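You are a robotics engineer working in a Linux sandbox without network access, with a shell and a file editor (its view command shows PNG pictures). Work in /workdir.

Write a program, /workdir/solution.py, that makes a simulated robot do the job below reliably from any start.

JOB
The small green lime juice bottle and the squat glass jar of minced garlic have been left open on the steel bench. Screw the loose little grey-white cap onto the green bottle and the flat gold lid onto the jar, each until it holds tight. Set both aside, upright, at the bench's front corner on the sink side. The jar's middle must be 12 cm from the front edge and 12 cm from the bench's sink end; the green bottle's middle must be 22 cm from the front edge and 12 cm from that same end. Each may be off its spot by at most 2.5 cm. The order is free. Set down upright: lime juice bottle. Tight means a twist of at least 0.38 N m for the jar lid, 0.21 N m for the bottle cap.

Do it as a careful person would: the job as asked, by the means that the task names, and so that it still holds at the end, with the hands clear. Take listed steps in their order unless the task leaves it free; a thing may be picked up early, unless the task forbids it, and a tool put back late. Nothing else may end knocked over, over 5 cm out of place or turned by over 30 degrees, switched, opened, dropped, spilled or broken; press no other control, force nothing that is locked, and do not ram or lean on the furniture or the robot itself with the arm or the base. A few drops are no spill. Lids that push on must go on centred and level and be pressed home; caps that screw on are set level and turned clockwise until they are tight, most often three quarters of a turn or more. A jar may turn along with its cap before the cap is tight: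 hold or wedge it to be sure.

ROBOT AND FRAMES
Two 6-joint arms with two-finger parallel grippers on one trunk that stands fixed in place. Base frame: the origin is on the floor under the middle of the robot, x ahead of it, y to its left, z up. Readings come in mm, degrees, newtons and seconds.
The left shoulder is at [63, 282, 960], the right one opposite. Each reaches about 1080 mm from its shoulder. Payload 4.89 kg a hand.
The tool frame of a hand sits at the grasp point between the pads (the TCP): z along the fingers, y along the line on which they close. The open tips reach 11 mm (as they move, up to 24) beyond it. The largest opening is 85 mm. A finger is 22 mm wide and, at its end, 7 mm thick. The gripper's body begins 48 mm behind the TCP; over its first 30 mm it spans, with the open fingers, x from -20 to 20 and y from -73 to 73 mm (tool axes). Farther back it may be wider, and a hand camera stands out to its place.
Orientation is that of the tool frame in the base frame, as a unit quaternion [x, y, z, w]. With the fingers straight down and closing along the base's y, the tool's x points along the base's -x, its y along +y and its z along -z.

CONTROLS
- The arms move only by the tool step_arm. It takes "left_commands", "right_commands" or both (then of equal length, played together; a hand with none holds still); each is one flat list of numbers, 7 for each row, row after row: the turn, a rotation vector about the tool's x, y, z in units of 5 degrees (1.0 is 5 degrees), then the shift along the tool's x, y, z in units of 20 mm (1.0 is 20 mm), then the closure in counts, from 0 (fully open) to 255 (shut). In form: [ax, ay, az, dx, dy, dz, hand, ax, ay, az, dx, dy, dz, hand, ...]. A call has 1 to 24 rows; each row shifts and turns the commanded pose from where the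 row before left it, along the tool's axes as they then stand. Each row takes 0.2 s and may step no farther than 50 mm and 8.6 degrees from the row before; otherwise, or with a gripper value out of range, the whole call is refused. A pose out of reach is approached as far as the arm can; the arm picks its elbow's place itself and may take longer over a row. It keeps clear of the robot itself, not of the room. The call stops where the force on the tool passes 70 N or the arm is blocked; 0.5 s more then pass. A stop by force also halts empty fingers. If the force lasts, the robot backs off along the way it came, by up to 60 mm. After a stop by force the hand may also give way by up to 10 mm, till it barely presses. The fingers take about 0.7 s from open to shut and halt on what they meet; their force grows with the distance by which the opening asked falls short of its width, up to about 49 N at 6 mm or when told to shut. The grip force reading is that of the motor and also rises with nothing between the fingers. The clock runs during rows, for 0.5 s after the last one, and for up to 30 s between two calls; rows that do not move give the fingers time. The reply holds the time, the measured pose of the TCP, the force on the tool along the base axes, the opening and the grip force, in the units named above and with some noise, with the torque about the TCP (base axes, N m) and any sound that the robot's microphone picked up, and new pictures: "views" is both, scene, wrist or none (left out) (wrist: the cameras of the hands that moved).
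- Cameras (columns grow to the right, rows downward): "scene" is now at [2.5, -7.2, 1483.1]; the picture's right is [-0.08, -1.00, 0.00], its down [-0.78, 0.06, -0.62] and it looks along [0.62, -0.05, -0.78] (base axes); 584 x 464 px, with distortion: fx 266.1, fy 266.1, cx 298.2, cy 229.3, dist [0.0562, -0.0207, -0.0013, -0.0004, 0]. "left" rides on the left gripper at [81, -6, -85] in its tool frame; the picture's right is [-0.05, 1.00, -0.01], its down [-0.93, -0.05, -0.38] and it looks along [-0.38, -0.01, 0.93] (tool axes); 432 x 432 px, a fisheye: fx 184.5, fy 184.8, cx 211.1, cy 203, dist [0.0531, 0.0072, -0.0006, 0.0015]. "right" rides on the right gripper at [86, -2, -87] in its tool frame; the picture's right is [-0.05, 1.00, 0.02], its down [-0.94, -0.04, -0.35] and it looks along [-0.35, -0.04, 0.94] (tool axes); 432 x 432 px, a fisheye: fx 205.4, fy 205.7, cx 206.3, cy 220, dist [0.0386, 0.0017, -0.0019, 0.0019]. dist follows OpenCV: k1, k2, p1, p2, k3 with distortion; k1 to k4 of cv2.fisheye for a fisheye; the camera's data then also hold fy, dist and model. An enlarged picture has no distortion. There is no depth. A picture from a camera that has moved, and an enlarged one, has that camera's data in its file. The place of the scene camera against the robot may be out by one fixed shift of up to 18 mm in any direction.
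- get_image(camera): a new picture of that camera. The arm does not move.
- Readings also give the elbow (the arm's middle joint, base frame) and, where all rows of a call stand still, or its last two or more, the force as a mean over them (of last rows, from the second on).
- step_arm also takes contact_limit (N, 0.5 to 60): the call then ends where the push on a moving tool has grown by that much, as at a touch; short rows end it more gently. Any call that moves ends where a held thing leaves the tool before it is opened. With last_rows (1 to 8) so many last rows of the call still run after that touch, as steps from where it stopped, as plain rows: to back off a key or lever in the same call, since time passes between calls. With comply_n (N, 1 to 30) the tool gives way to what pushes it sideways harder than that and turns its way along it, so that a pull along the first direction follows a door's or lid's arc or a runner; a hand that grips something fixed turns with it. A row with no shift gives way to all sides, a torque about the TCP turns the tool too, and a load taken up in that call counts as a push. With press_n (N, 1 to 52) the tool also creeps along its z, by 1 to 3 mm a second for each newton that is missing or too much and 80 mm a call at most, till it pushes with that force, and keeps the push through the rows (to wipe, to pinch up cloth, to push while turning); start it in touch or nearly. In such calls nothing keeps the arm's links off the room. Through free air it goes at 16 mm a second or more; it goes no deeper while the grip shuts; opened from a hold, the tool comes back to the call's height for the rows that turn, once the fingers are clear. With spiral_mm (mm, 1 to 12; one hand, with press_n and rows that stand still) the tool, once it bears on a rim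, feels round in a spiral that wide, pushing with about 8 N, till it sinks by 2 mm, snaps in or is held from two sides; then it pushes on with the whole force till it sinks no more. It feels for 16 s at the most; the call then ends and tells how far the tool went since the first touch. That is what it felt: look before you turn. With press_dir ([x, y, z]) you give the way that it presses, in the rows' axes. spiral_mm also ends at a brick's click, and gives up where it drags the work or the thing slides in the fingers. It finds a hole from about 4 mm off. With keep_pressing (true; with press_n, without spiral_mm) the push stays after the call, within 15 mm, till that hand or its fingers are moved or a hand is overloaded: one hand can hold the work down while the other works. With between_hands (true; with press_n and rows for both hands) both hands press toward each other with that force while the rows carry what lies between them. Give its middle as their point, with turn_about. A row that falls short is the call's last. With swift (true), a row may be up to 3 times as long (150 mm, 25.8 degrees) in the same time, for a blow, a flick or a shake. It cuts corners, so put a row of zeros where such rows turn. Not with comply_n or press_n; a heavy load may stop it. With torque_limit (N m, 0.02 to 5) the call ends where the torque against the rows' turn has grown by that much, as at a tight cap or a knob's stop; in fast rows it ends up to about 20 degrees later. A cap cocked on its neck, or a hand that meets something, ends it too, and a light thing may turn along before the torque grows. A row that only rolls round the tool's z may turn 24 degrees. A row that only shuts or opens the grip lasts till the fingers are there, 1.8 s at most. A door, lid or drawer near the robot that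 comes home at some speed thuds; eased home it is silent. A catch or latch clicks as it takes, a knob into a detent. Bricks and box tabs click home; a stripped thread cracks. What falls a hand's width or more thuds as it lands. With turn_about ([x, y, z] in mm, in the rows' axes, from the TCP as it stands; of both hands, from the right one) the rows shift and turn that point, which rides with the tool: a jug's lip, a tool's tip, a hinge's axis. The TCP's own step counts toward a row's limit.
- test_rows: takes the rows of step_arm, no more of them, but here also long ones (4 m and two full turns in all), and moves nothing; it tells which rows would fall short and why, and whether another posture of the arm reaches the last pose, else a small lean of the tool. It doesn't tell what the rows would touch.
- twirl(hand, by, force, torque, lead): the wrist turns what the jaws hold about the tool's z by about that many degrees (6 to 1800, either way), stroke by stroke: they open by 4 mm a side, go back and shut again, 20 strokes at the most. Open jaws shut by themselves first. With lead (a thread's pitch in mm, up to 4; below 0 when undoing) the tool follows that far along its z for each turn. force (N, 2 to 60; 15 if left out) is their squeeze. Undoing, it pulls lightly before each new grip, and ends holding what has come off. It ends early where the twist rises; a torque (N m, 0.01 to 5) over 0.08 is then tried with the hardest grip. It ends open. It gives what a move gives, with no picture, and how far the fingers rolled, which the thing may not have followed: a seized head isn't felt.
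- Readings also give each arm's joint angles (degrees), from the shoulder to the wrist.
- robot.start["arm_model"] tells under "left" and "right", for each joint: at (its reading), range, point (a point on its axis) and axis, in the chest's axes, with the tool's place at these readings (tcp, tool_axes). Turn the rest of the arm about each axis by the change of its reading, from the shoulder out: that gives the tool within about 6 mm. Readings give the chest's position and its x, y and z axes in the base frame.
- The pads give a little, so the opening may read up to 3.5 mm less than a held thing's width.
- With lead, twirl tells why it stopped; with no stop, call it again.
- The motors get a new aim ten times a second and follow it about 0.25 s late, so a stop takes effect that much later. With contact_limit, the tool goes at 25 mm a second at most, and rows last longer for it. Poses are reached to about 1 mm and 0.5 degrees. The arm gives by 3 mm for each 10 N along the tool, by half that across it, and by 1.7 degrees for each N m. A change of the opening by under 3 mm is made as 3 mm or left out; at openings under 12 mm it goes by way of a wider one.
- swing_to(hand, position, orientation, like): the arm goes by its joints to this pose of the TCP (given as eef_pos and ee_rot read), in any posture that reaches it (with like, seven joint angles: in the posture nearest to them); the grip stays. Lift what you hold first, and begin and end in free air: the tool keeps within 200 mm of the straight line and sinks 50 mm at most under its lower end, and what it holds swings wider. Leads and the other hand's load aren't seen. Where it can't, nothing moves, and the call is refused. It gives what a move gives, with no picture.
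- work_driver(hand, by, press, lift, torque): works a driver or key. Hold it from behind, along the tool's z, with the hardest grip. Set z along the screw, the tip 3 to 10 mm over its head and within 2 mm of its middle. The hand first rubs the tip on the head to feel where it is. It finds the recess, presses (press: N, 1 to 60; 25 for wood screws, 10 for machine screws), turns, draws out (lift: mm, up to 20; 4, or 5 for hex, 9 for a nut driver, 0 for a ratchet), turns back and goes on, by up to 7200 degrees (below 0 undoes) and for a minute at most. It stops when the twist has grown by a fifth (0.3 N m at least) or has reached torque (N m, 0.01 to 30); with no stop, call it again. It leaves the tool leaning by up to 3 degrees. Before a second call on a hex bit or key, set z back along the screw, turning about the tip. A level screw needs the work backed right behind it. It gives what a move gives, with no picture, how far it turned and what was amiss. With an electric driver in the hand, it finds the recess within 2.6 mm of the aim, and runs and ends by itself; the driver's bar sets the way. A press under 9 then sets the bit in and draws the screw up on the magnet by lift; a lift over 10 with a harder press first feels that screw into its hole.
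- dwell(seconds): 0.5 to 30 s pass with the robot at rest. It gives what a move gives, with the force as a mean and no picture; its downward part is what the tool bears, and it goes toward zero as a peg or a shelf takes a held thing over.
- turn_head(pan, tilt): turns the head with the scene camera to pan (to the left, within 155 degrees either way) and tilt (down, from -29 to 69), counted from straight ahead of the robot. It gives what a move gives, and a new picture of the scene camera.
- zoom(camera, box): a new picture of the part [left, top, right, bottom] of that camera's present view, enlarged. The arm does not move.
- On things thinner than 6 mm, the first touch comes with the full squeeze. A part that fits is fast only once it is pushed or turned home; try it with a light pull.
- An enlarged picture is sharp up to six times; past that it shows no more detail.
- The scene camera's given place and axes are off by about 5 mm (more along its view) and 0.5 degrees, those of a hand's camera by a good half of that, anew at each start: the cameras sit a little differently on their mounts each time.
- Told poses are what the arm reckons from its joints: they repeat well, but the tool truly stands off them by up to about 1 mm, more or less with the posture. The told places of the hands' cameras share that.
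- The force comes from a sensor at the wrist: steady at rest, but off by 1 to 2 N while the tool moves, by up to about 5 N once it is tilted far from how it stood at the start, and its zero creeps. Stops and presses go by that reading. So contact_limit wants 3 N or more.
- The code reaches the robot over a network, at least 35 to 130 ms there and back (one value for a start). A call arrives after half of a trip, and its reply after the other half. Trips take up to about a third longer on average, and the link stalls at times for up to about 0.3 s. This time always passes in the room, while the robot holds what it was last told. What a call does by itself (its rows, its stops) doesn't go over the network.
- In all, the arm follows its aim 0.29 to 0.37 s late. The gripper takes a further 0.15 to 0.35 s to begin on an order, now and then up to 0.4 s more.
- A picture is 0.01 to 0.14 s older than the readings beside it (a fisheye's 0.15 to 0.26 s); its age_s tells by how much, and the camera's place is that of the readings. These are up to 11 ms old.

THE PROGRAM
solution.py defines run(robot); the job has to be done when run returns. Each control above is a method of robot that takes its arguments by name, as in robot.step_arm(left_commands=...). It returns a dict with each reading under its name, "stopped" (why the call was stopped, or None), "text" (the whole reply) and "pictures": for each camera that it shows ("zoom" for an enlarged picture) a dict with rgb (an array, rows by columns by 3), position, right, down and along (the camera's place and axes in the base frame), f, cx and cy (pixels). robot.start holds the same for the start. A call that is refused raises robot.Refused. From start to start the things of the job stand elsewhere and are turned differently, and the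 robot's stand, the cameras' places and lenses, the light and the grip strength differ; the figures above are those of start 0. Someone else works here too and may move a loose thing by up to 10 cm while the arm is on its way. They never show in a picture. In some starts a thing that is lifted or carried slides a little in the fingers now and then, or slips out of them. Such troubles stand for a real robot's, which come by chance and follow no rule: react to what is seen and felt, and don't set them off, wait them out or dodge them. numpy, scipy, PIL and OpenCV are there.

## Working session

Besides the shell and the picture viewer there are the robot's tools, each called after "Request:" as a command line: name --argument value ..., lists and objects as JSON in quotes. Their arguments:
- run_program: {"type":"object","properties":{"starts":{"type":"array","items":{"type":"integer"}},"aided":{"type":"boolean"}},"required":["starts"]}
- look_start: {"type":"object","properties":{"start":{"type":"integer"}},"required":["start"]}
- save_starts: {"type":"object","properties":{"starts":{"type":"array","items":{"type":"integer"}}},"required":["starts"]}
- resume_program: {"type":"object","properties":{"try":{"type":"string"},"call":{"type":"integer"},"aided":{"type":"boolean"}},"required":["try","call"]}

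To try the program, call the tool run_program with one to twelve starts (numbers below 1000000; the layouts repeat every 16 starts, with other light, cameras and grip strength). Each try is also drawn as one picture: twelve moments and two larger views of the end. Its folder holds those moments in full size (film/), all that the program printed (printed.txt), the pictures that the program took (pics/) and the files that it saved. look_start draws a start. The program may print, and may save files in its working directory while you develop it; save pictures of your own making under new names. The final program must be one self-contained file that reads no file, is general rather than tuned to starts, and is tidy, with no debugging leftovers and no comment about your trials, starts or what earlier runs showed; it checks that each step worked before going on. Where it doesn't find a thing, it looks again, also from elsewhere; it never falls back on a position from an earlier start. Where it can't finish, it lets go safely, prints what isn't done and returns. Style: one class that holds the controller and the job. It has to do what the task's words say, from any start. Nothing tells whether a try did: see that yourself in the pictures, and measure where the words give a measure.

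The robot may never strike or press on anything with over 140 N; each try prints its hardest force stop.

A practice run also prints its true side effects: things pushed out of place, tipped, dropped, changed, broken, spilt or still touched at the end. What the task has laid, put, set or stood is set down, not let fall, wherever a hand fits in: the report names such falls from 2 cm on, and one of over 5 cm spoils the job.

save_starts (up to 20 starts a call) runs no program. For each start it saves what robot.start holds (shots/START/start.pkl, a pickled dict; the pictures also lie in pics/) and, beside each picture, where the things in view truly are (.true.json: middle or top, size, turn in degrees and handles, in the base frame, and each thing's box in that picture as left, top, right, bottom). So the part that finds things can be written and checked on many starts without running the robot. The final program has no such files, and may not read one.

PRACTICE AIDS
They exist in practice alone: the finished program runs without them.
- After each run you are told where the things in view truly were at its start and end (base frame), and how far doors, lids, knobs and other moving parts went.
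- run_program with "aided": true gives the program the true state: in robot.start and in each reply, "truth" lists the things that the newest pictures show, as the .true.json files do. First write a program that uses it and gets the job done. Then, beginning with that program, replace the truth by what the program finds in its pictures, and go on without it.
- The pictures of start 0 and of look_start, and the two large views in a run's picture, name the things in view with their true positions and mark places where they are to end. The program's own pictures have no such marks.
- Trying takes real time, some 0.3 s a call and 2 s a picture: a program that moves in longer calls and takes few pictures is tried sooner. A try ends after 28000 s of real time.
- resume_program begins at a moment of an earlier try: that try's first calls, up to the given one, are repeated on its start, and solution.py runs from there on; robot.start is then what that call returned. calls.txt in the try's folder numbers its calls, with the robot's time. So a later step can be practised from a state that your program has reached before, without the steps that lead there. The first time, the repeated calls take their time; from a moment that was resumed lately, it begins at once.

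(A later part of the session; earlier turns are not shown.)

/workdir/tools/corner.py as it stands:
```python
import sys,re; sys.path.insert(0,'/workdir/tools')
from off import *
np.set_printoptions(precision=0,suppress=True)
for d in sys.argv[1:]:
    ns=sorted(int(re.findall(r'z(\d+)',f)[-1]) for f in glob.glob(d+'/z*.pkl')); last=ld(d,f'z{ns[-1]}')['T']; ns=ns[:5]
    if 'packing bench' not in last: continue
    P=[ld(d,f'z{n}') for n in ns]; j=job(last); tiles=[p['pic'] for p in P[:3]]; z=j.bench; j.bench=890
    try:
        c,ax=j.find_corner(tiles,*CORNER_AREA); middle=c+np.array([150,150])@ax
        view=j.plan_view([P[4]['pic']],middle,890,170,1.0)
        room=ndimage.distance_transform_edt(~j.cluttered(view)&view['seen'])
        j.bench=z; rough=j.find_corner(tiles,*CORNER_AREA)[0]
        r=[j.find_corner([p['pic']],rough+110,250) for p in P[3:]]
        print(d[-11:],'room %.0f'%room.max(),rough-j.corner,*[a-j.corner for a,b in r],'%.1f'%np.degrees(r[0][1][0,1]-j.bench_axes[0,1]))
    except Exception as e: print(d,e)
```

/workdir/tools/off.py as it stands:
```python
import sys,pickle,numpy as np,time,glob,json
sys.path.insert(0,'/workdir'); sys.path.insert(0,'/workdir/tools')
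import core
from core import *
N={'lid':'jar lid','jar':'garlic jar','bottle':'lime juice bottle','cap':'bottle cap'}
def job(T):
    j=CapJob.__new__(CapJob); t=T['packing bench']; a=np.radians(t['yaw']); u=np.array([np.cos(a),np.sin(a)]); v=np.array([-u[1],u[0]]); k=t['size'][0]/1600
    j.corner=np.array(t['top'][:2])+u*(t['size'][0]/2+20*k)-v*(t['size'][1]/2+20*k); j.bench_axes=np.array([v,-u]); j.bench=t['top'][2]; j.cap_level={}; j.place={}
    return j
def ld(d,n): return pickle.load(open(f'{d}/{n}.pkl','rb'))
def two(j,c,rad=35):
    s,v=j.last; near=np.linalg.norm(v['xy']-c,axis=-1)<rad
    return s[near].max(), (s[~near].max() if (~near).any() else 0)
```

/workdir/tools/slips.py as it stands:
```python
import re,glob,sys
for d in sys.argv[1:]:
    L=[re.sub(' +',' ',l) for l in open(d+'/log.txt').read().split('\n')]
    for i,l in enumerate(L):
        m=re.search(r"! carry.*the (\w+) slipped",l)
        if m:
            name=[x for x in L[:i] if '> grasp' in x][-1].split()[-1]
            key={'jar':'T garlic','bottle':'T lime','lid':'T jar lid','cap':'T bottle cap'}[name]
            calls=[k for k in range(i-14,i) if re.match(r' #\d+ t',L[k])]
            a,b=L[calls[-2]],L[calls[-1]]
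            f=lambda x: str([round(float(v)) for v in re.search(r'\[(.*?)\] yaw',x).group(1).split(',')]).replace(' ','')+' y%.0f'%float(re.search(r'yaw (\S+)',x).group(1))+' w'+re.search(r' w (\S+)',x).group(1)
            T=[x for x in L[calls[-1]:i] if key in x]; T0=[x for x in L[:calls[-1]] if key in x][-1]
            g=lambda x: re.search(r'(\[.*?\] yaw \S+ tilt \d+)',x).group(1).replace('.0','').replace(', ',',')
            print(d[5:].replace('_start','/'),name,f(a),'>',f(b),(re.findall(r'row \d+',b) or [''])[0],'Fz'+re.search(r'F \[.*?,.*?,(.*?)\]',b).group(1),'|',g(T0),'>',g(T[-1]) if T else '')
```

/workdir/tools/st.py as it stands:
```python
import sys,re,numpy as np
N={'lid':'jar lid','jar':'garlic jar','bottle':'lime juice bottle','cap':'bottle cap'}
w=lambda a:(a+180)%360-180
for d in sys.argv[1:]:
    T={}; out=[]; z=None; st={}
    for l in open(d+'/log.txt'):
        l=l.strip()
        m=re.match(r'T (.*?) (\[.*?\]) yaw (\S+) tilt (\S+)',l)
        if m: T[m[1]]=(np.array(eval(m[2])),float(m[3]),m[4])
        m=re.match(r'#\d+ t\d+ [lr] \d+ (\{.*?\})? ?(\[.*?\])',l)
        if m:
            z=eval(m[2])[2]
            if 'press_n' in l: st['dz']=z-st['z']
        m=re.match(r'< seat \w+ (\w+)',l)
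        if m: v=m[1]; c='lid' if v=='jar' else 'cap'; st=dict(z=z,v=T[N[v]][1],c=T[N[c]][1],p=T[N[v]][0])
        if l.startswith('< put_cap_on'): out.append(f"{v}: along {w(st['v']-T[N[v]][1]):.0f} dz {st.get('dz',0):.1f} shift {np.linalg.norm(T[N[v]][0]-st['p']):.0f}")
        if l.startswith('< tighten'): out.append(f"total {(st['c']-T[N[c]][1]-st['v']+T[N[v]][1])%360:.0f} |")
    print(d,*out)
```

```bash
cd /workdir && sed -n 330,660p core.py
```

```text
    def relocate(self, hand, name, spot):
        """Pick up a thing that has just been sighted and set it down on the spot."""
        self.grasp(hand, name)
        turn = self.aim[hand][1]
        ahead = np.degrees(np.arctan2(*self.bench_axes[0][::-1]))
        yaw = min(ahead + np.arange(-60, 61, 15),
                  key=lambda y: self.crowding(name, spot, self.downward(y)) + 0.01 * abs(y - ahead))
        swivel = Rotation.from_euler("z", yaw - self.yaw_of(turn), degrees=True).as_matrix()
        self.carry(hand, spot, swivel @ turn)
        self.put_down(hand)

    def grasp(self, hand, name):
        """Grip a standing thing from above. Return how far under the tool's point its foot is."""
        place = self.place[name]
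        level = max(GRIP_LEVEL[name], self.cap_level.get(name, 0) - PALM)
        opening = min(OPEN, 2 * RADIUS[name] + 20)
        turn = self.grip_turn(hand, name, self.bench + level)
        place = place - 12 * turn[:2, 2]
        self.set_jaws(hand, opening)
        self.move(hand, self.within_reach(hand, [*place, self.bench + TRAVEL], turn), turn)
        self.move(hand, [*place, self.bench + self.height_of(name) + 42])
        self.confirm(hand, name)
        ground = self.bench
        if name in CAP_OF:
            self.require(not self.lower(hand, ground + level, pace=5), f"the fingers met the {name}'s top")
        else:
            ground = self.feel_height(hand, ground + 10)
            self.require(abs(ground - self.bench) < 4, f"the fingers met something beside the {name}")
            self.rise(hand, level - self.tip_length(opening))
        self.close_on(hand, name)
        if name in CAP_OF:
            self.set_jaws(hand, self.width(hand) - 5)  # firm, yet unable to snap shut behind a slipping vessel
        self.load[hand] = {"name": name, "origin": place, "turn": turn, "width": self.width(hand)}
        return self.pose(hand)[0][2] - ground

    def carry(self, hand, spot, turn):
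        """Lift the load clear of flat things and take it round the tall ones to above the spot."""
        name = self.load[hand]["name"]
        self.rise(hand, LIFT)
        position = self.aim[hand][0]
        for point in self.route(name, position[:2], spot):
            self.move(hand, [*point, position[2]], turn, pace=10 if name in CAP_OF else 18)

    def put_down(self, hand):
        name = self.load[hand]["name"]
        self.require(self.lower(hand, self.bench + 10), f"the {name} did not meet the bench")
        self.place[name] = self.pose(hand)[0][:2]
        self.let_go(hand)

    def let_go(self, hand):
        self.load.pop(hand, None)
        self.set_jaws(hand, min(OPEN, self.width(hand) + 18))
        self.rise_clear(hand)

    def clear_hands(self):
        """Set down whatever is carried, let go of everything and draw both hands back."""
        for hand in HANDS:
            load = self.load.get(hand)
            if load:
                if self.room_at(self.pose(hand)[0][:2], load["name"]) < 72:
                    self.carry(hand, load["origin"], load["turn"])
                self.put_down(hand)
            elif self.jaws[hand] < OPEN and not (self.holder and self.holder[0] == hand):
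                self.let_go(hand)
        if self.holder:
            self.end_hold()
        for hand in HANDS:
            self.park(hand)

    # ------------------------------------------------------------------ room on the bench

    def on_bench(self, depth, y):
        """The place at this depth behind the front edge and at this y."""
        start = self.corner + depth * self.bench_axes[0]
        return start + self.bench_axes[1] * (y - start[1]) / self.bench_axes[1][1]

    def depth_of(self, place):
        return (place - self.corner) @ self.bench_axes[0]

    def height_of(self, name):
        extra = HEIGHT[CAP_OF[name]] - SINK[name] - 2 if name in self.cap_level else 0
        return HEIGHT[name] + extra

    def room_at(self, spot, but):
        return min((np.linalg.norm(spot - place) for name, place in self.place.items() if name != but), default=1e3)

    def crowding(self, name, spot, turn):
        """How far the other things reach into the room that a hand at this spot needs."""
        total = 0
        for other, place in self.place.items():
            if other != name:
                span = 78 if other == "bottle" else RADIUS[name] + (35 if other == "jar" else 22)
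                gap = np.maximum(np.abs((place - spot) @ turn[:2, :2]) - (20, span), 0)
                total += max(0, RADIUS[other] + 12 - np.linalg.norm(gap))
        return total

    def grip_turn(self, hand, name, z):
        """The hand's turn that leaves its fingers most room. It leans only to reach a far thing."""
        place = self.place[name]
        ahead = self.azimuth(hand, place)
        choices = []
        for yaw in range(-90, 91, 10):
            upright = self.downward(ahead + yaw)
            across, along = np.abs((self.clutter[name] - place) @ upright[:2, :2]).T
            cost = self.crowding(name, place, upright) + 0.01 * abs(yaw)
            cost += 0.1 * np.sum((across < 16) & (along < RADIUS[name] + 22))
            cost += 0.005 * np.sum((across < 25) & (along < 80))
            for lean in range(0, 41, 5):
                turn = upright @ Rotation.from_euler("y", -lean, degrees=True).as_matrix()
                if self.in_reach(hand, [*place, z + 60], turn):
                    choices.append((cost + 0.2 * lean, turn))
                    break
        self.require(choices, f"the {name} is out of reach")
        return min(choices, key=lambda choice: choice[0])[1]

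    def free_side(self, hand, vessel):
        """The yaw at which a low hand has most room while its camera is over the vessel."""
        place, cap = self.place[vessel], CAP_OF[vessel]
        start = self.pose(hand)[0][:2]

        def cost(yaw):
            turn = self.downward(yaw)
            spot = place - self.camera_offset(hand, vessel, turn)
            near = np.linalg.norm(self.clutter[vessel] - spot, axis=1) < 55
            beyond = not self.in_reach(hand, [*spot, self.bench + HEIGHT[vessel] + 45], turn)
            exposed = max(0, abs(self.depth_of(spot) - 160) - 60)
            return (5 * self.crowding(cap, spot, turn) + 0.02 * near.sum() + 0.5 * exposed
                    + 0.1 * np.linalg.norm(spot - start) + 1e3 * beyond)

        return min(self.azimuth(hand, place) + np.arange(-135, 136, 15), key=cost)

    def route(self, name, start, end):
        """Way points from start to end that give the other things a berth."""
        share = np.linspace(0, 1, 30)[:, None]

        def cost(via):
            path = np.vstack([start + share * (via - start), via + share * (end - via)])
            total = np.linalg.norm(via - start) + np.linalg.norm(end - via)
            for other, place in self.place.items():
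                if other != name:
                    gaps = np.linalg.norm(path - place, axis=1)
                    total += 50 * max(0, min(BERTH[other], gaps[0], gaps[-1]) - 2 - gaps.min())
            return total

        ys = np.arange(min(start[1], end[1]) - 120, max(start[1], end[1]) + 121, 30)
        via = min((self.on_bench(depth, y) for depth in range(50, 261, 30) for y in ys), key=cost)
        return [via, end] if cost(via) < cost(end) - 1 else [end]

    # ------------------------------------------------------------------ looking

    def scene_tiles(self):
        """Enlarged pictures of the bench from the head."""
        scene = self.call("turn_head", pan=0, tilt=45)["pictures"]["scene"]
        middles = self.project(scene, np.array([[630, y, self.bench] for y in (390, 0, -390)]))
        return [self.zoom("scene", scene, middle, (75, 60)) for middle in middles]

    def survey(self, tiles):
        """Note roughly where the head sees the things whose places are not known."""
        fitted = [CAP_OF[vessel] for vessel in self.cap_level]
        for name in RADIUS:
            if name not in self.place and name not in fitted:
                found = self.detect(tiles, name, self.on_bench(200, 60), (240, 600), 1.0, askew=True)
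                if found is not None:
                    self.place[name] = found[0] + self.scene_error

    def find(self, name):
        """See a thing from above: where it was, else where the head sees it, else anywhere on the bench."""
        def seen_at(spot):
            return self.glance(self.nearer_hand(spot), name, spot, 120)

        if name in self.place and seen_at(self.place.pop(name)):
            return
        self.clear_hands()
        self.survey(self.scene_tiles())
        spots = [self.place.pop(name)] if name in self.place else []
        spots += [self.on_bench(depth, y) for y in (0, -160, -320, 160, 320, 480) for depth in (90, 250)]
        if not any(seen_at(spot) for spot in spots):
            raise LookupError(f"the {name} was not found")

    def whereabouts(self, name):
        if name not in self.place:
            self.find(name)
        return self.place[name]

    def glance(self, hand, name, spot, scope):
        """Look down on a spot for a thing, and note it and what lies round it. Tell if it was seen."""
        self.park(OTHER[hand])
        ahead = self.azimuth(hand, spot)
        side = 90 if self.wrap(self.yaw_of(self.aim[hand][1]) - ahead) > 0 else -90
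        self.camera_over(hand, spot, self.bench + TRAVEL, ahead + side, name)
        picture = self.snap(hand, [*spot, self.bench], 22 if scope < 60 else 28)
        found = self.detect([picture], name, spot, scope, 0.6)
        if found is None:
            return False
        error = self.pose(hand)[1][:2, :2] @ self.error_for(hand, name)
        view = self.plan_view([picture], found[0], self.bench + 5, 130, 1.0)
        points = view["xy"][self.cluttered(view)]
        apart = np.linalg.norm(points - found[0], axis=1) > 1.25 * RADIUS[name] + 3
        self.clutter[name] = points[apart & (self.depth_of(points) > 12)] + error
        self.place[name] = found[0] + error
        return True

    def sight(self, hand, name):
        """Find a thing to about a millimetre, from straight above."""
        for _ in range(3):
            spot = self.whereabouts(name)
            if not self.glance(hand, name, spot, 50) and not self.glance(hand, name, spot, 120):
                del self.place[name]
                break
            if np.linalg.norm(self.place[name] - spot) < 10:
                if not any(key[0] == hand for key in self.camera_error):
                    self.pinpoint(hand, name)
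                return self.place[name]
        raise RuntimeError(f"the {name} is no longer where it was")

    def pinpoint(self, hand, name):
        """Measure a thing with the hand turned both ways; that cancels the camera's error and reveals it."""
        spot = self.place[name]
        ahead = self.azimuth(hand, spot)
        side = 90 if self.wrap(self.yaw_of(self.aim[hand][1]) - ahead) > 0 else -90
        seen = []
        for yaw in (ahead + side, ahead - side):
            self.camera_over(hand, spot, self.bench + TRAVEL, yaw, name)
            seen.append(self.measure(hand, name, spot))
            self.require(seen[-1] is not None, f"the {name} is no longer where it was")
        error = (seen[0] - seen[1]) / 2 @ self.pose(hand)[1][:2, :2]
        if any(key[0] == hand for key in self.camera_error) and np.linalg.norm(error - self.error_for(hand, name)) > 2:
            self.camera_error = {key: value for key, value in self.camera_error.items() if key[0] != hand}
            raise RuntimeError(f"the views of the {name} disagree")
        self.camera_error[hand, name] = error
        self.place[name] = (seen[0] + seen[1]) / 2

    def measure(self, hand, name, spot):
        """The exact middle of the thing under the camera, as that camera has it."""
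        z = self.bench + self.outline(name)[0]
        lens = self.pose(hand)[0][2] - self.mount[hand]["position"][2]
        picture = self.snap(hand, [*spot, z], max(10, np.degrees(np.arctan2(RADIUS[name] + 16, lens - z))))
        found = self.detect([picture], name, spot, 18, 0.4)
        return None if found is None else self.refine(picture, *found, z)[:2]

    def confirm(self, hand, name):
        """Check at the last moment that the thing still stands under the hand."""
        place = self.place[name]
        picture = self.snap(hand, [*place, self.bench + self.outline(name)[0]], 24)
        self.require(self.detect([picture], name, place, 12, 0.6, askew=True) is not None,
                     f"the {name} is no longer where it was")

    def cap_in_hand(self, hand, cap, hang):
        """The middle and radius of the held cap's top, in the tool's frame."""
        position, turn = self.pose(hand)
        top = position + turn[:, 2] * (hang - HEIGHT[cap])
        picture = dict(self.snap(hand, top, 10 + 0.45 * RADIUS[cap]))
        picture.update({key: self.mount[hand][key] for key in ("position", "right", "down", "along")})
        view = self.plan_view([picture], (0, 0), hang - HEIGHT[cap], RADIUS[cap] + 18, 0.3)
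        score, radius = self.rings(view, 0.85 * RADIUS[cap], 1.15 * RADIUS[cap])
        score[np.linalg.norm(view["xy"], axis=-1) > 11] = 0
        best = np.unravel_index(score.argmax(), score.shape)
        return self.refine(picture, view["xy"][best], radius[best], hang - HEIGHT[cap])

    def error_for(self, hand, name):
        """What to add, in the tool's x and y, to a place that this hand's camera gives."""
        known = [error for key, error in self.camera_error.items() if key[0] == hand]
        return self.camera_error.get((hand, name), np.mean(known, axis=0) if known else np.zeros(2))

    def camera_offset(self, hand, name, turn):
        return turn[:2, :2] @ (self.mount[hand]["position"][:2] + self.error_for(hand, name))

    def camera_over(self, hand, spot, z, yaw, name=None):
        turn = self.downward(yaw)
        self.move(hand, self.within_reach(hand, [*(spot - self.camera_offset(hand, name, turn)), z], turn), turn)

    def camera_on_tool(self, hand):
        position, turn = self.pose(hand)
        camera = dict(self.robot.start["pictures"][hand])
        camera["position"] = camera["position"] - position
        camera.update({key: camera[key] @ turn for key in ("position", "right", "down", "along")})
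        return camera

    def snap(self, hand, point, angle):
        """An enlarged picture from a hand's camera, to this angle round a point."""
        position, turn = self.pose(hand)
        camera = self.mount[hand]
        middle = self.project(camera, (np.array(point) - position) @ turn)
        return self.zoom(hand, camera, middle, np.radians(angle) * camera["f"])

    def zoom(self, name, camera, middle, half):
        size = camera["rgb"].shape[1::-1]
        box = np.r_[np.clip(middle - half, 0, size), np.clip(middle + half, 0, size)]
        return self.call("zoom", camera=name, box=[int(value) for value in box])["pictures"]["zoom"]

    # ------------------------------------------------------------------ pictures

    def outline(self, name):
        """Height and radius of the circle that a thing shows from above."""
        if name == "jar":
            return (self.height_of(name), RADIUS["lid"]) if name in self.cap_level else (38, 26)
        return (46 if name == "bottle" else HEIGHT[name]), RADIUS[name]

    def detect(self, pictures, name, spot, scope, cell, askew=False):
        """Seek a standing thing within the scope round a spot. Return its middle and radius, or None."""
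        level, size = self.outline(name)
        view = self.plan_view(pictures, spot, self.bench + level, np.add(scope, size + 25), cell)
        red, yellow = np.moveaxis(view["tint"], -1, 0)
        ring, radius = self.rings(view, 0.84 * size, 1.17 * size)
        sharp = np.abs(view["edges"]) > 0.75
        if name == "bottle":
            lime = (yellow > 0.2) & (red < -0.15 * yellow) & (red > -0.8 * yellow)
            blob = self.disc_mean(view, lime, size) - self.disc_mean(view, lime, 1.9 * size, 1.3 * size)
            score, fits = blob if askew else ring, blob > 0.3
        elif name == "cap":
            score = ring - self.disc_mean(view, sharp, 0.75 * size)
            fits = self.disc_mean(view, np.hypot(red, yellow) < 0.12, size) > 0.8
        else:
            gold = (yellow > 0.12) & (red > -0.1 * yellow) & (red < 0.7 * yellow)
            score, fits = ring, self.disc_mean(view, gold, 0.8 * size) > 0.5
            if "jar" not in self.cap_level and np.max(scope) > size:
                # The loose lid is an even disc with one rim; the open jar is mottled and has several.
                mottled = self.disc_mean(view, sharp, 35) + 2 * self.disc_mean(view, sharp, 0.75 * size) > 0.46
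                fits &= (ring == ndimage.maximum_filter(ring * fits, int(50 / cell))) & (mottled == (name == "jar"))
        if np.max(scope) < 60:
            # Glare falsifies the tints, so a clear circle just where the thing is expected is enough.
            fits |= (np.linalg.norm(view["xy"] - spot, axis=-1) < 18) & (score > 0.8)
        fits &= np.all(np.abs(view["xy"] - spot) <= scope, axis=-1) & view["seen"]
        fits &= np.all((view["xy"] - self.corner) @ self.bench_axes.T > -15, axis=-1)
        score = np.where(fits, score, 0)
        best = np.unravel_index(score.argmax(), score.shape)
        self.last = score, view
        return (view["xy"][best], radius[best]) if score[best] > 0.5 else None

    def refine(self, picture, middle, radius, z):
```

```bash
cd /workdir && sed -n 660,1000p core.py; cat tools/mk.sh; cat tools/dbg.py
```

```text
    def refine(self, picture, middle, radius, z):
        """Shift a circle until the edges near it are most nearly concentric. Return x, y and radius."""
        view = self.plan_view([picture], middle, z, radius + 10, 0.2)
        radii = np.arange(radius - 3, radius + 3, 0.15)
        spokes = np.exp(1j * np.linspace(0, 2 * np.pi, 180, endpoint=False))
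        circles = radii[:, None] * spokes

        def profile(centre):
            x, y = (centre - view["xy"][0, 0])[:, None, None] + np.array([circles.real, circles.imag])
            slope = ndimage.map_coordinates(view["slope"], [x / 0.2, y / 0.2], order=1)
            return np.mean(np.maximum((slope / spokes ** 2).real, 0) ** 0.35, axis=1)

        start = middle + np.array([[0, 0], [0.4, 0], [0, 0.4]])
        centre = optimize.minimize(lambda c: -np.sum(profile(c) ** 4) ** 0.25, middle, method="Nelder-Mead",
                                   options={"initial_simplex": start, "xatol": 0.01}).x
        return np.r_[centre, radii[profile(centre).argmax()]]

    def find_corner(self, pictures, middle, scope):
        """The bench's corner in front and to the right of `middle`, and the directions inward from its edges."""
        view = self.plan_view(pictures, middle, self.bench, scope, 1.0)
        points, edges = view["xy"][view["seen"]] - middle, view["edges"][view["seen"]]

        def lines(angle, chosen):
            normal = np.array([np.cos(angle), np.sin(angle)])
            index = np.rint(points[chosen] @ normal + 1000).astype(int)
            votes = np.bincount(index, (edges[chosen] * np.exp(-2j * angle)).real, 2000)
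            counts = np.bincount(index, minlength=2000)
            return ndimage.uniform_filter1d(votes / np.maximum(counts, 0.5 * counts.max()), 2)[:940]

        def innermost(strength):
            self.require(strength.max() > 0.2, "the bench's edge was not seen")
            peaks = (strength == ndimage.maximum_filter1d(strength, 9)) & (strength > 0.5 * strength.max())
            return np.flatnonzero(peaks)[-1] - 1000.5

        beside = points[:, 1] > -60
        angle = max(np.radians(np.arange(-15, 15, 0.25)), key=lambda a: lines(a, beside).max())
        axes = np.array([[np.cos(angle), np.sin(angle)], [-np.sin(angle), np.cos(angle)]])
        front = innermost(lines(angle, beside))
        depth = points @ axes[0] - front
        end = innermost(lines(angle + np.pi / 2, (depth > 10) & (depth < 300)))
        return middle + (np.array([front, end]) - BEVEL) @ axes, axes

    def plan_view(self, pictures, middle, z, scope, cell):
        """Redraw pictures as a map of the level z, with its tints against the steel and its sharp edges."""
        sides = [np.arange(-half, half, cell) + centre for centre, half in zip(middle, np.broadcast_to(scope, 2))]
        xy = np.dstack(np.meshgrid(*sides, indexing="ij"))
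        total, weights = 0, 0
        for picture in pictures:
            pixels = self.project(picture, np.dstack([xy, np.full(xy.shape[:2], z)])).astype(np.float32)
            border = np.minimum(pixels, np.subtract(picture["rgb"].shape[1::-1], 1) - pixels).min(axis=-1)
            weight = np.maximum(border, 1e-6)[..., None]
            total = total + weight * cv2.remap(picture["rgb"].astype(np.float32), pixels, None,
                                               cv2.INTER_LINEAR, borderMode=cv2.BORDER_REPLICATE)
            weights = weights + weight
        light = np.log(total / weights + 12).astype(np.float32)
        seen = weights[..., 0] > 3
        self.require(seen.any(), "the place is out of view")
        fine = max(0.9, 0.45 / cell)
        smooth = cv2.GaussianBlur(light, (0, 0), fine)
        tint = smooth @ np.array([[1, 0.5], [-1, 0.5], [0, -1]], np.float32)
        glare = smooth.max(axis=-1)[seen]
        steel = tint[seen][glare <= max(np.log(250), np.percentile(glare, 30))]
        steel = steel[steel[:, 1] < np.percentile(steel[:, 1], 20) + 0.12]
        detail = smooth - cv2.GaussianBlur(light, (0, 0), 5 * fine)
        coarse, sharp = (np.gradient(layer, axis=0) + 1j * np.gradient(layer, axis=1) for layer in (smooth, detail))
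        slope = np.mean(coarse * sharp * ((coarse * sharp.conj()).real > 0), axis=-1) * fine ** 2
        grain = max(10 * np.median(np.abs(slope[seen])), 0.008 ** 2)
        return {"xy": xy, "cell": cell, "seen": seen, "tint": tint - np.median(steel, axis=0),
                "light": smooth[..., 0] - 5, "slope": slope * seen, "edges": slope / (np.abs(slope) + grain) * seen}

    @staticmethod
    def cluttered(view):
        sharp = ndimage.uniform_filter(np.abs(view["edges"]), 3) > 0.6
        return (sharp | (np.linalg.norm(view["tint"], axis=-1) > 0.25)) & view["seen"]

    @staticmethod
    def rings(view, smallest, largest):
        """For each cell, how much of the best circle round it is an edge, and that circle's radius."""
        cell = view["cell"]
        reach = int(largest / cell) + 3
        x, y = np.mgrid[-reach:reach + 1, -reach:reach + 1]
        spin = np.exp(2j * np.arctan2(y, x))
        radii = np.arange(smallest, largest, cell)
        scores = []
        for radius in radii:
            band = np.maximum(1 - np.abs(np.hypot(x, y) - radius / cell), 0)
            kernel = band / band.sum() * spin
            scores.append(sum(cv2.filter2D(np.float32(part(view["edges"])), -1, part(kernel),
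                                           borderType=cv2.BORDER_CONSTANT) for part in (np.real, np.imag)))
        return np.max(scores, axis=0), radii[np.argmax(scores, axis=0)]

    @staticmethod
    def disc_mean(view, values, outer, inner=-1):
        reach = int(outer / view["cell"]) + 1
        radius = np.hypot(*np.mgrid[-reach:reach + 1, -reach:reach + 1]) * view["cell"]
        disc = np.float32((radius > inner) & (radius <= outer))
        return cv2.filter2D(np.float32(values * view["seen"]), -1, disc / disc.sum(), borderType=cv2.BORDER_CONSTANT)

    @staticmethod
    def project(camera, points):
        """The pixels at which a camera sees points."""
        x, y, z = ((points - camera["position"]) @ camera[axis] for axis in ("right", "down", "along"))
        off_axis = np.hypot(x, y) + 1e-9
        if camera.get("model") == "fisheye":
            angle = np.arctan2(off_axis, z)
            scale = angle * np.polyval([*camera["dist"][::-1], 1], angle ** 2) / off_axis
        else:
            scale = 1 / np.maximum(z, 1e-3)
            if camera.get("model") == "radial":
                scale = scale * np.polyval([*camera["dist"][1::-1], 1], (off_axis * scale) ** 2)
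        return np.stack([camera["f"] * scale * x + camera["cx"],
                         camera.get("fy", camera["f"]) * scale * y + camera["cy"]], axis=-1)

    # ------------------------------------------------------------------ moving

    def call(self, control, **arguments):
        reply = getattr(self.robot, control)(**arguments)
        self.now.update(reply)
        return reply

    def play(self, hand, rows, **options):
        """Play rows of turn and shift along the tool's axes. Return why they stopped, if they did."""
        closure = 255 * (1 - self.jaws[hand] / OPEN)
        # The grip on the bottle is checked after each row, so that it cannot be dragged over if it slips.
        batch = 1 if hand in self.load and self.load[hand]["name"] == "bottle" and not options else 24
        for first in range(0, len(rows), batch):
            flat = [float(value) for turn, shift in rows[first:first + batch]
                    for value in (*np.divide(turn, 5), *np.divide(shift, 20), closure)]
            if self.call("step_arm", **{f"{hand}_commands": flat}, **options)["stopped"] or self.slipped(hand):
                break
        return self.now["stopped"]

    def slipped(self, hand):
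        return hand in self.load and self.width(hand) < self.load[hand]["width"] - 1.5

    def glide(self, hand, position, turn=None, pace=45, **options):
        """Go straight to a pose, by `pace` a row. Return why the arm stopped short, if it did."""
        start, first = self.aim[hand]
        position, turn = np.array(position, float), first if turn is None else turn
        # The yaw is counted from the arm's own direction, so the wrist never turns through its limit.
        ahead = self.azimuth(hand, start[:2]), self.azimuth(hand, position[:2])
        yaw = (ahead[1] + self.wrap(self.yaw_of(turn) - ahead[1])
               - ahead[0] - self.wrap(self.yaw_of(first) - ahead[0]))
        tilt = Rotation.from_matrix(first).inv() * Rotation.from_euler("z", -yaw, True) * Rotation.from_matrix(turn)
        angle = abs(yaw) + np.degrees(tilt.magnitude())
        count = int(max(np.linalg.norm(position - start) / pace, angle / 8.4)) + 1
        turns = [Rotation.from_euler("z", share * yaw, True) * Rotation.from_matrix(first)
                 * Rotation.from_rotvec(share * tilt.as_rotvec()) for share in np.linspace(0, 1, count + 1)]
        rows = [((before.inv() * after).as_rotvec(degrees=True), before.inv().apply(position - start) / count)
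                for before, after in zip(turns, turns[1:])]
        stopped = self.play(hand, rows, **options)
        if stopped:
            way = position - start
            position = start + way * ((self.pose(hand)[0] - start) @ way) / max(way @ way, 1e-9)
        self.track(hand, position, turn)
        if self.slipped(hand):
            name = self.load.pop(hand)["name"]
            self.place[name] = self.pose(hand)[0][:2]
            raise RuntimeError(f"the {name} slipped out of the fingers")
        return stopped

    def track(self, hand, position, turn):
        """Note the commanded pose, drawn toward the measured one so that the two cannot drift apart."""
        measured, measured_turn = self.pose(hand)
        shift, twist = measured - position, Rotation.from_matrix(turn.T @ measured_turn).as_rotvec()
        share = 0.25 if np.linalg.norm(shift) < 2.5 and np.degrees(np.linalg.norm(twist)) < 1.5 else 1
        self.aim[hand] = position + share * shift, turn @ Rotation.from_rotvec(share * twist).as_matrix()

    def move(self, hand, position, turn=None, pace=45):
        """Go to a pose through free air, and check that the hand got there."""
        for _ in range(2):
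            stopped = self.glide(hand, position, turn, pace)
            self.require(not stopped, stopped)
            if np.linalg.norm(self.pose(hand)[0] - position) < 3:
                return
        raise RuntimeError(f"the {hand} hand fell short of its goal")

    def lower(self, hand, z, pace=2.5, force=4):
        """Go down to z or to a touch. Tell whether there was a touch."""
        return bool(self.glide(hand, [*self.aim[hand][0][:2], z], pace=pace, contact_limit=force))

    def feel_height(self, hand, lowest):
        """Go down until the fingertips touch, and return the height of what they touch."""
        self.require(self.lower(hand, lowest, pace=2), "the fingers felt nothing")
        position, turn = self.pose(hand)
        return position[2] + turn[2, 2] * self.tip_length(self.width(hand)) - 11 * abs(turn[2, 0])

    def rise(self, hand, by):
        self.move(hand, self.aim[hand][0] + [0, 0, by], pace=15)

    def rise_clear(self, hand):
        position, turn = self.aim[hand]
        if position[2] < self.bench + TRAVEL - 5:
            above = np.r_[position[:2], self.bench + TRAVEL]
            if not self.in_reach(hand, above, turn):
                self.rise(hand, min(55, above[2] - position[2]))
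            self.move(hand, self.within_reach(hand, above, turn), pace=30)

    def park(self, hand):
        rest = self.arm[hand]["base"] * [1, 1.15, 1] + [370, 0, 270]
        if np.linalg.norm(self.pose(hand)[0] - rest) > 10:
            self.rise_clear(hand)
            self.jaws[hand] = OPEN
            self.move(hand, rest, self.downward(0))

    def roll(self, hand, angle, pace, lead=0, **options):
        """Turn clockwise about the fingers' axis, following a thread's lead. Tell whether it was stopped."""
        stopped = self.play(hand, [((0, 0, pace), (0, 0, lead * pace / 360))] * round(angle / pace), **options)
        self.aim[hand] = self.pose(hand)
        return bool(stopped)

    def press(self, hand, force):
        self.play(hand, [STILL] * 8, press_n=force)
        self.aim[hand] = self.pose(hand)

    def set_jaws(self, hand, opening):
        if opening != self.jaws[hand]:
            self.jaws[hand] = opening
            self.play(hand, [STILL])

    def close_on(self, hand, name):
        self.set_jaws(hand, SHUT)
        self.require(abs(self.width(hand) / (2 * RADIUS[name]) - 1) < 0.3, f"the fingers did not close on the {name}")

    def twist(self, hand):
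        """The steady twist about the vertical that the hand bears."""
        return self.call("dwell", seconds=0.5)[f"{hand}_ft_torque"][2]

    # ------------------------------------------------------------------ the arms' geometry

    def pose(self, hand):
        return np.array(self.now[f"{hand}_eef_pos"], float), Rotation.from_quat(self.now[f"{hand}_ee_rot"]).as_matrix()

    def width(self, hand):
        return self.now[f"{hand}_grip_width"]

    def arm_sizes(self, hand):
        model = self.robot.start["arm_model"][hand]
        base, shoulder, _, elbow, wrist, knuckle, flange = np.array(model["point"])
        hinge, roll = np.array(model["axis"])[[1, 6]]
        return {"base": base + self.robot.start["chest position"],
                "length": np.linalg.norm(np.cross(elbow - shoulder, hinge)) + np.linalg.norm(wrist - elbow),
                "offset": (knuckle - base) @ hinge,
                "link": np.linalg.norm(np.cross(flange - knuckle, roll)),
                "tool": abs((model["tcp"] - knuckle) @ roll)}

    def in_reach(self, hand, position, turn):
        """Whether the arm gets to a pose with its elbow still a little bent."""
        arm = self.arm[hand]
        wrist = position - arm["tool"] * turn[:, 2] - arm["base"]
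        heading = np.arctan2(wrist[1], wrist[0]) - np.arcsin(np.clip(arm["offset"] / np.hypot(*wrist[:2]), -1, 1))
        hinge = np.array([-np.sin(heading), np.cos(heading), 0])
        link = np.cross(turn[:, 2], hinge)
        span = wrist - arm["offset"] * hinge - arm["link"] * link / np.linalg.norm(link)
        return np.linalg.norm(span) < arm["length"] - 8

    def within_reach(self, hand, position, turn):
        """The position, drawn in toward the shoulder as far as the arm needs."""
        position = np.array(position, float)
        while not self.in_reach(hand, position, turn) and self.distance(hand, position[:2]) > 400:
            position[:2] += 0.005 * (self.arm[hand]["base"][:2] - position[:2])
        return position

    def handy(self, hand, place):
        """Whether the hand can look at a place and work there with its fingers straight down."""
        return self.in_reach(hand, [*place, self.bench + TRAVEL], self.downward(0))

    def distance(self, hand, place):
        return np.linalg.norm(place - self.arm[hand]["base"][:2])

    def nearer_hand(self, place):
        return min(HANDS, key=lambda hand: self.distance(hand, place))

    def azimuth(self, hand, place):
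        return np.degrees(np.arctan2(*(place - self.arm[hand]["base"][:2])[::-1]))

    @staticmethod
    def downward(yaw):
        """Fingers straight down; at yaw 0 they close along y and the camera is on the robot's side."""
        return Rotation.from_euler("z", yaw, degrees=True).as_matrix() @ np.diag([-1.0, 1.0, -1.0])

    @staticmethod
    def yaw_of(turn):
        return np.degrees(np.arctan2(-turn[0, 1], turn[1, 1]))

    @staticmethod
    def wrap(angle):
        return (angle + 180) % 360 - 180

    @staticmethod
    def tip_length(opening):
        """How far the fingertips reach beyond the tool's point."""
        return np.interp(opening, (10, 24, 35, 44, 54, 64, 75, 85), (24, 23.7, 22.6, 21.5, 19.8, 17.6, 14.4, 10.6))

    @staticmethod
    def require(condition, trouble):
        if not condition:
            raise RuntimeError(trouble)


def run(robot):
    CapJob(robot).run()
#!/bin/sh
cd /workdir && cat core.py tools/dbg.py $1 > solution.py && python3 -m py_compile solution.py


# ---- dev wrapper
import functools, pickle, time
np.set_printoptions(precision=2, suppress=True, linewidth=200)
_N = {'lid': 'jar lid', 'jar': 'garlic jar', 'bottle': 'lime juice bottle', 'cap': 'bottle cap'}
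_f = lambda a: np.round(np.array(a, float), 2).tolist()


class Dbg(CapJob):
    depth = 0
    n = 0

    def __init__(self, robot):
        self.T = {}
        self.logf = open('log.txt', 'w')
        self.sums = []
        self.note(robot.start)
        super().__init__(robot)

    def log(self, *a):
        print('  ' * self.depth, *a, file=self.logf, flush=True)

    def note(self, rep):
        for t in rep.get('truth') or []:
            o = self.T.get(t['name'])
            self.T[t['name']] = t
            if t['name'] in _N.values() and (o is None or np.linalg.norm(np.subtract(o['centre'], t['centre'])) > .25 or abs(o['yaw'] - t['yaw']) > 1):
                self.log('      T', t['name'], t['centre'], 'yaw', t['yaw'], 'tilt', t.get('tilt'), t.get('foot_top_z'), t['size'] if o is None else '')

    def call(self, control, **k):
        self.n += 1
        rep = super().call(control, **k)
        h = 'left' if 'left_commands' in k else 'right' if 'right_commands' in k else k.get('hand')
        o = {a: b for a, b in k.items() if 'commands' not in a}
        snd = [l for l in rep['text'].split('\n') if 'sound' in l.lower() or 'heard' in l.lower()]
        if h:
            self.log(f'#{self.n} t{rep["t"]:.0f}', h[0], len(k.get(h + '_commands', [])) // 7, o or '', rep[h + '_eef_pos'], 'yaw %.1f' % self.yaw_of(self.pose(h)[1]), 'F', rep[h + '_wrist_force'], 'M', rep[h + '_ft_torque'], 'w', rep[h + '_grip_width'], (rep['stopped'] or '')[:90], snd or '')
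        elif control == 'dwell':
            self.log(f'#{self.n} dwell', *[(x[0], rep[x + '_wrist_force'], rep[x + '_ft_torque']) for x in HANDS], snd or '')
        else:
            self.log(f'#{self.n}', control, o, snd or '')
            if control == 'zoom' and self.T:
                pickle.dump(dict(pic=rep['pictures']['zoom'], T=dict(self.T), bench=self.bench, cam=k['camera'], st={a: b for a, b in self.now.items() if a != 'pictures'}), open(f'z{self.n}.pkl', 'wb'))
        self.note(rep)
        return rep

    def err(self, name):
        if name in self.place and _N.get(name) in self.T:
            return _f(self.place[name] - self.T[_N[name]]['centre'][:2])


def _wrap(m):
    f = getattr(CapJob, m)

    @functools.wraps(f)
    def g(self, *a, **k):
        names = [x for x in a if isinstance(x, str)]
        self.log('>', m, *names)
        self.depth += 1
        n0 = self.n
        try:
            r = f(self, *a, **k)
        except Exception as e:
            self.depth -= 1
            self.log('!', m, repr(e)[:200])
            raise
        self.depth -= 1
        th = [x for x in names if x in _N]
        self.log('<', m, *names, '' if r is None else str(r).replace('\n', ''), *(('place', self.place.get(th[0]), 'err', self.err(th[0])) if th else ()))
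        if m == 'seat':
            self.sums.append(f'{th[0]} probes {(self.n - n0 + 1) // 3}')
        if m == 'find_bench':
            self.log('BENCH', self.bench, self.corner, self.bench_axes[0], self.T.get('packing bench', {}).get('top'), self.place)
        if m == 'twist':
            self.tw = getattr(self, 'tw', []) + [r]
        if m == 'tighten':
            self.sums.append(f'{th[0]} twist {max(self.tw):.2f}/{len(self.tw)}')
            self.tw = []
        return r
    setattr(Dbg, m, g)


for _m in ('find_bench put_cap_on tighten set_aside gather bring_to_middle feel_rim seat hold end_hold relocate grasp carry put_down clear_hands '
           'find start_thread survey glance sight pinpoint measure confirm cap_in_hand find_corner twist').split() + globals().get('_MORE', []):
    if hasattr(CapJob, _m):
        _wrap(_m)


def run(robot):
    j = Dbg(robot)
    t = time.process_time()
    j.run()
    goals = {v: _f(j.corner + np.array(GOAL[v]) @ j.bench_axes) for v in GOAL} if j.corner is not None else None
    print('calls', j.n, 't', j.now['t'], 'cpu %.0f' % (time.process_time() - t), j.sums, goals)
```

```bash
cd /workdir && sed -i 's/self.load\[hand\]\["width"\] - 1.5/self.load[hand]["width"] - 1.9/' core.py && grep -n '"width"\] -' core.py && tools/mk.sh && ls runs | tail -5
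```

```text
793:        return hand in self.load and self.width(hand) < self.load[hand]["width"] - 1.9
021_start48
022_start30
022_start36
023_start33
023_start36
```

Request:
run_program --starts '[36,49]' --aided true

```text
start 36: the program ran to its end; ended at 610 s after 377 calls; force stops 0; side effects: none; picture: runs/024_start36/film.png
truly, at the start (base frame, mm): lime juice bottle middle [650.0, 271.0, 946.0], turned -173.0 degrees; garlic jar middle [584.0, 86.0, 927.0], turned 70.0 degrees; packing bench top [905.0, 356.0, 904.0], turned -89.0 degrees; bottle cap middle [620.0, 338.0, 915.0], turned -136.0 degrees; jar lid middle [623.0, -99.0, 909.0], turned -102.0 degrees; returned clamshell lid middle [835.0, 412.0, 969.0], turned to -0.0 degrees (shut 0.0, open 150.0); mouldy strawberry middle [815.0, 389.0, 921.0], turned -157.0 degrees; strawberry middle [838.0, 364.0, 923.0], turned 26.0 degrees; strawberry middle [796.0, 450.0, 923.0], turned 27.0 degrees; stirring paddle middle [790.0, -3.0, 908.0], turned -89.0 degrees; returned clamshell middle [835.0, 412.0, 928.0], turned -63.0 degrees
truly, at the end (base frame, mm): lime juice bottle middle [708.0, -350.0, 946.0], turned -123.0 degrees; garlic jar middle [608.0, -351.0, 927.0], turned 51.0 degrees; packing bench top [905.0, 356.0, 904.0], turned -89.0 degrees; jar lid middle [608.0, -351.0, 949.0], turned 140.0 degrees; bottle cap middle [708.0, -350.0, 988.0], turned 126.0 degrees
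truly, parts that move: returned clamshell lid turns from 0 (shut) to 150 (open) degrees: -0 at the start, -0 to -0 on the way, -0 at the end; top supply cabinet drawer slides from 0 (shut) to 475 (open) mm: 0 at the start, 0 to 0 on the way, 0 at the end; second supply cabinet drawer slides from 0 (shut) to 475 (open) mm: 0 at the start, 0 to 0 on the way, 0 at the end; empty clamshell lid turns from 0 (shut) to 150 (open) degrees: -0 at the start, -0 to -0 on the way, -0 at the end
Trouble: the lid slid in the fingers
Trouble: the jar slipped out of the fingers
Trouble: the bottle slipped out of the fingers
Both are closed tight and set aside.
calls 377 t 609.6 cpu 23 ['jar probes 1', 'jar twist 0.68/5', 'bottle probes 1', 'bottle twist 0.50/4'] {'jar': [607.6, -351.79], 'bottle': [707.58, -349.61]}

start 49: the program ran to its end; ended at 516 s after 303 calls; force stops 0; side effects: none; picture: runs/024_start49/film.png
truly, at the start (base frame, mm): lime juice bottle middle [689.0, 209.0, 915.0], turned -70.0 degrees; garlic jar middle [725.0, -48.0, 895.0], turned -120.0 degrees; packing bench top [965.0, 306.0, 873.0], turned -89.0 degrees; bottle cap middle [687.0, 307.0, 884.0], turned -130.0 degrees; jar lid middle [700.0, -143.0, 878.0], turned -92.0 degrees
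truly, at the end (base frame, mm): lime juice bottle middle [782.0, -374.0, 915.0], turned -117.0 degrees; garlic jar middle [680.0, -377.0, 895.0], turned 165.0 degrees; packing bench top [965.0, 306.0, 873.0], turned -89.0 degrees; jar lid middle [680.0, -377.0, 915.0], turned -30.0 degrees
truly, parts that move: top supply cabinet drawer slides from 0 (shut) to 461 (open) mm: 0 at the start, 0 to 0 on the way, 0 at the end; second supply cabinet drawer slides from 0 (shut) to 461 (open) mm: 0 at the start, 0 to 0 on the way, 0 at the end; returned clamshell lid turns from 0 (shut) to 150 (open) degrees: -0 at the start, -0 to -0 on the way, -0 at the end; empty clamshell lid turns from 0 (shut) to 150 (open) degrees: -0 at the start, -0 to -0 on the way, -0 at the end
Both are closed tight and set aside.
calls 303 t 515.5 cpu 19 ['jar probes 1', 'jar twist 0.71/5', 'bottle probes 1', 'bottle twist 0.45/4'] {'jar': [681.62, -376.07], 'bottle': [781.6, -374.32]}
```

View /workdir/runs/024_start36/film.png

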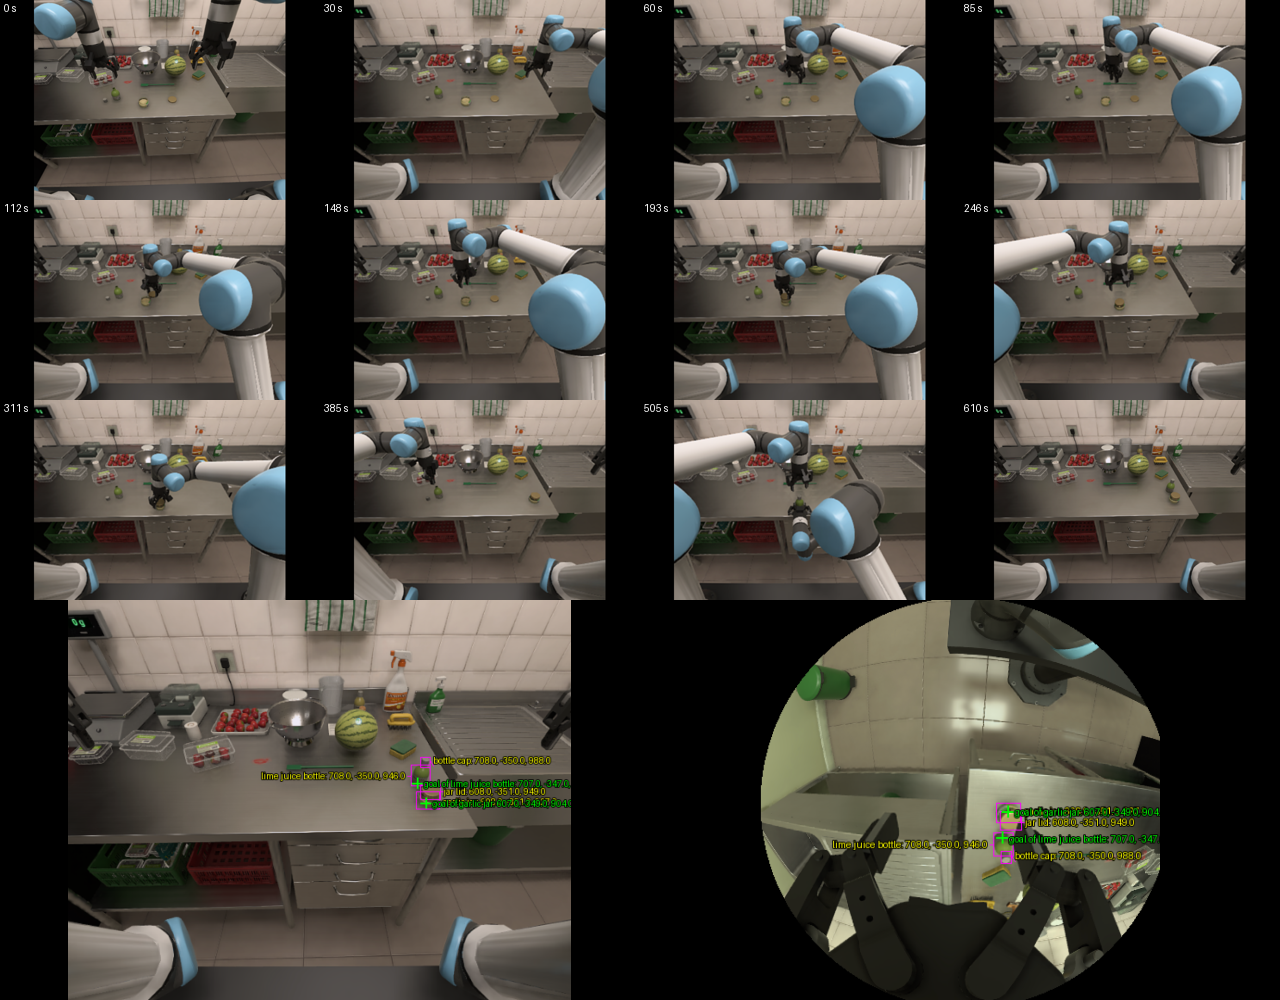

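```bash
cd /workdir && python3 tools/st.py runs/024_start*; python3 tools/slips.py runs/024_start*; python3 tools/corner.py runs/024_start*
```

```text
runs/024_start36 jar: along 1 dz -2.5 shift 1 total 270 | bottle: along 1 dz -2.0 shift 1 total 270 |
runs/024_start49 jar: along 1 dz -2.1 shift 1 total 270 | bottle: along 0 dz -2.3 shift 1 total 271 |
024/36 jar [553,1,952] y40 w65.1 > [560,-39,952] y36 w58.9 row 5 Fz -0.5 | [550,-1,945] yaw 92 tilt 0 > [566,-32,927] yaw 91 tilt 0
024/36 bottle [604,149,974] y-30 w47.1 > [601,139,974] y-28 w44.3  Fz 0.0 | [603,149,964] yaw -142 tilt 0 > [600,139,946] yaw -140 tilt 0
024_start36 room 166 [15. -1.] [ 0. -2.] [ 1. -4.] -0.2
024_start49 room 123 [19. -6.] [-0.  2.] [ 5. -3.] -0.0
```

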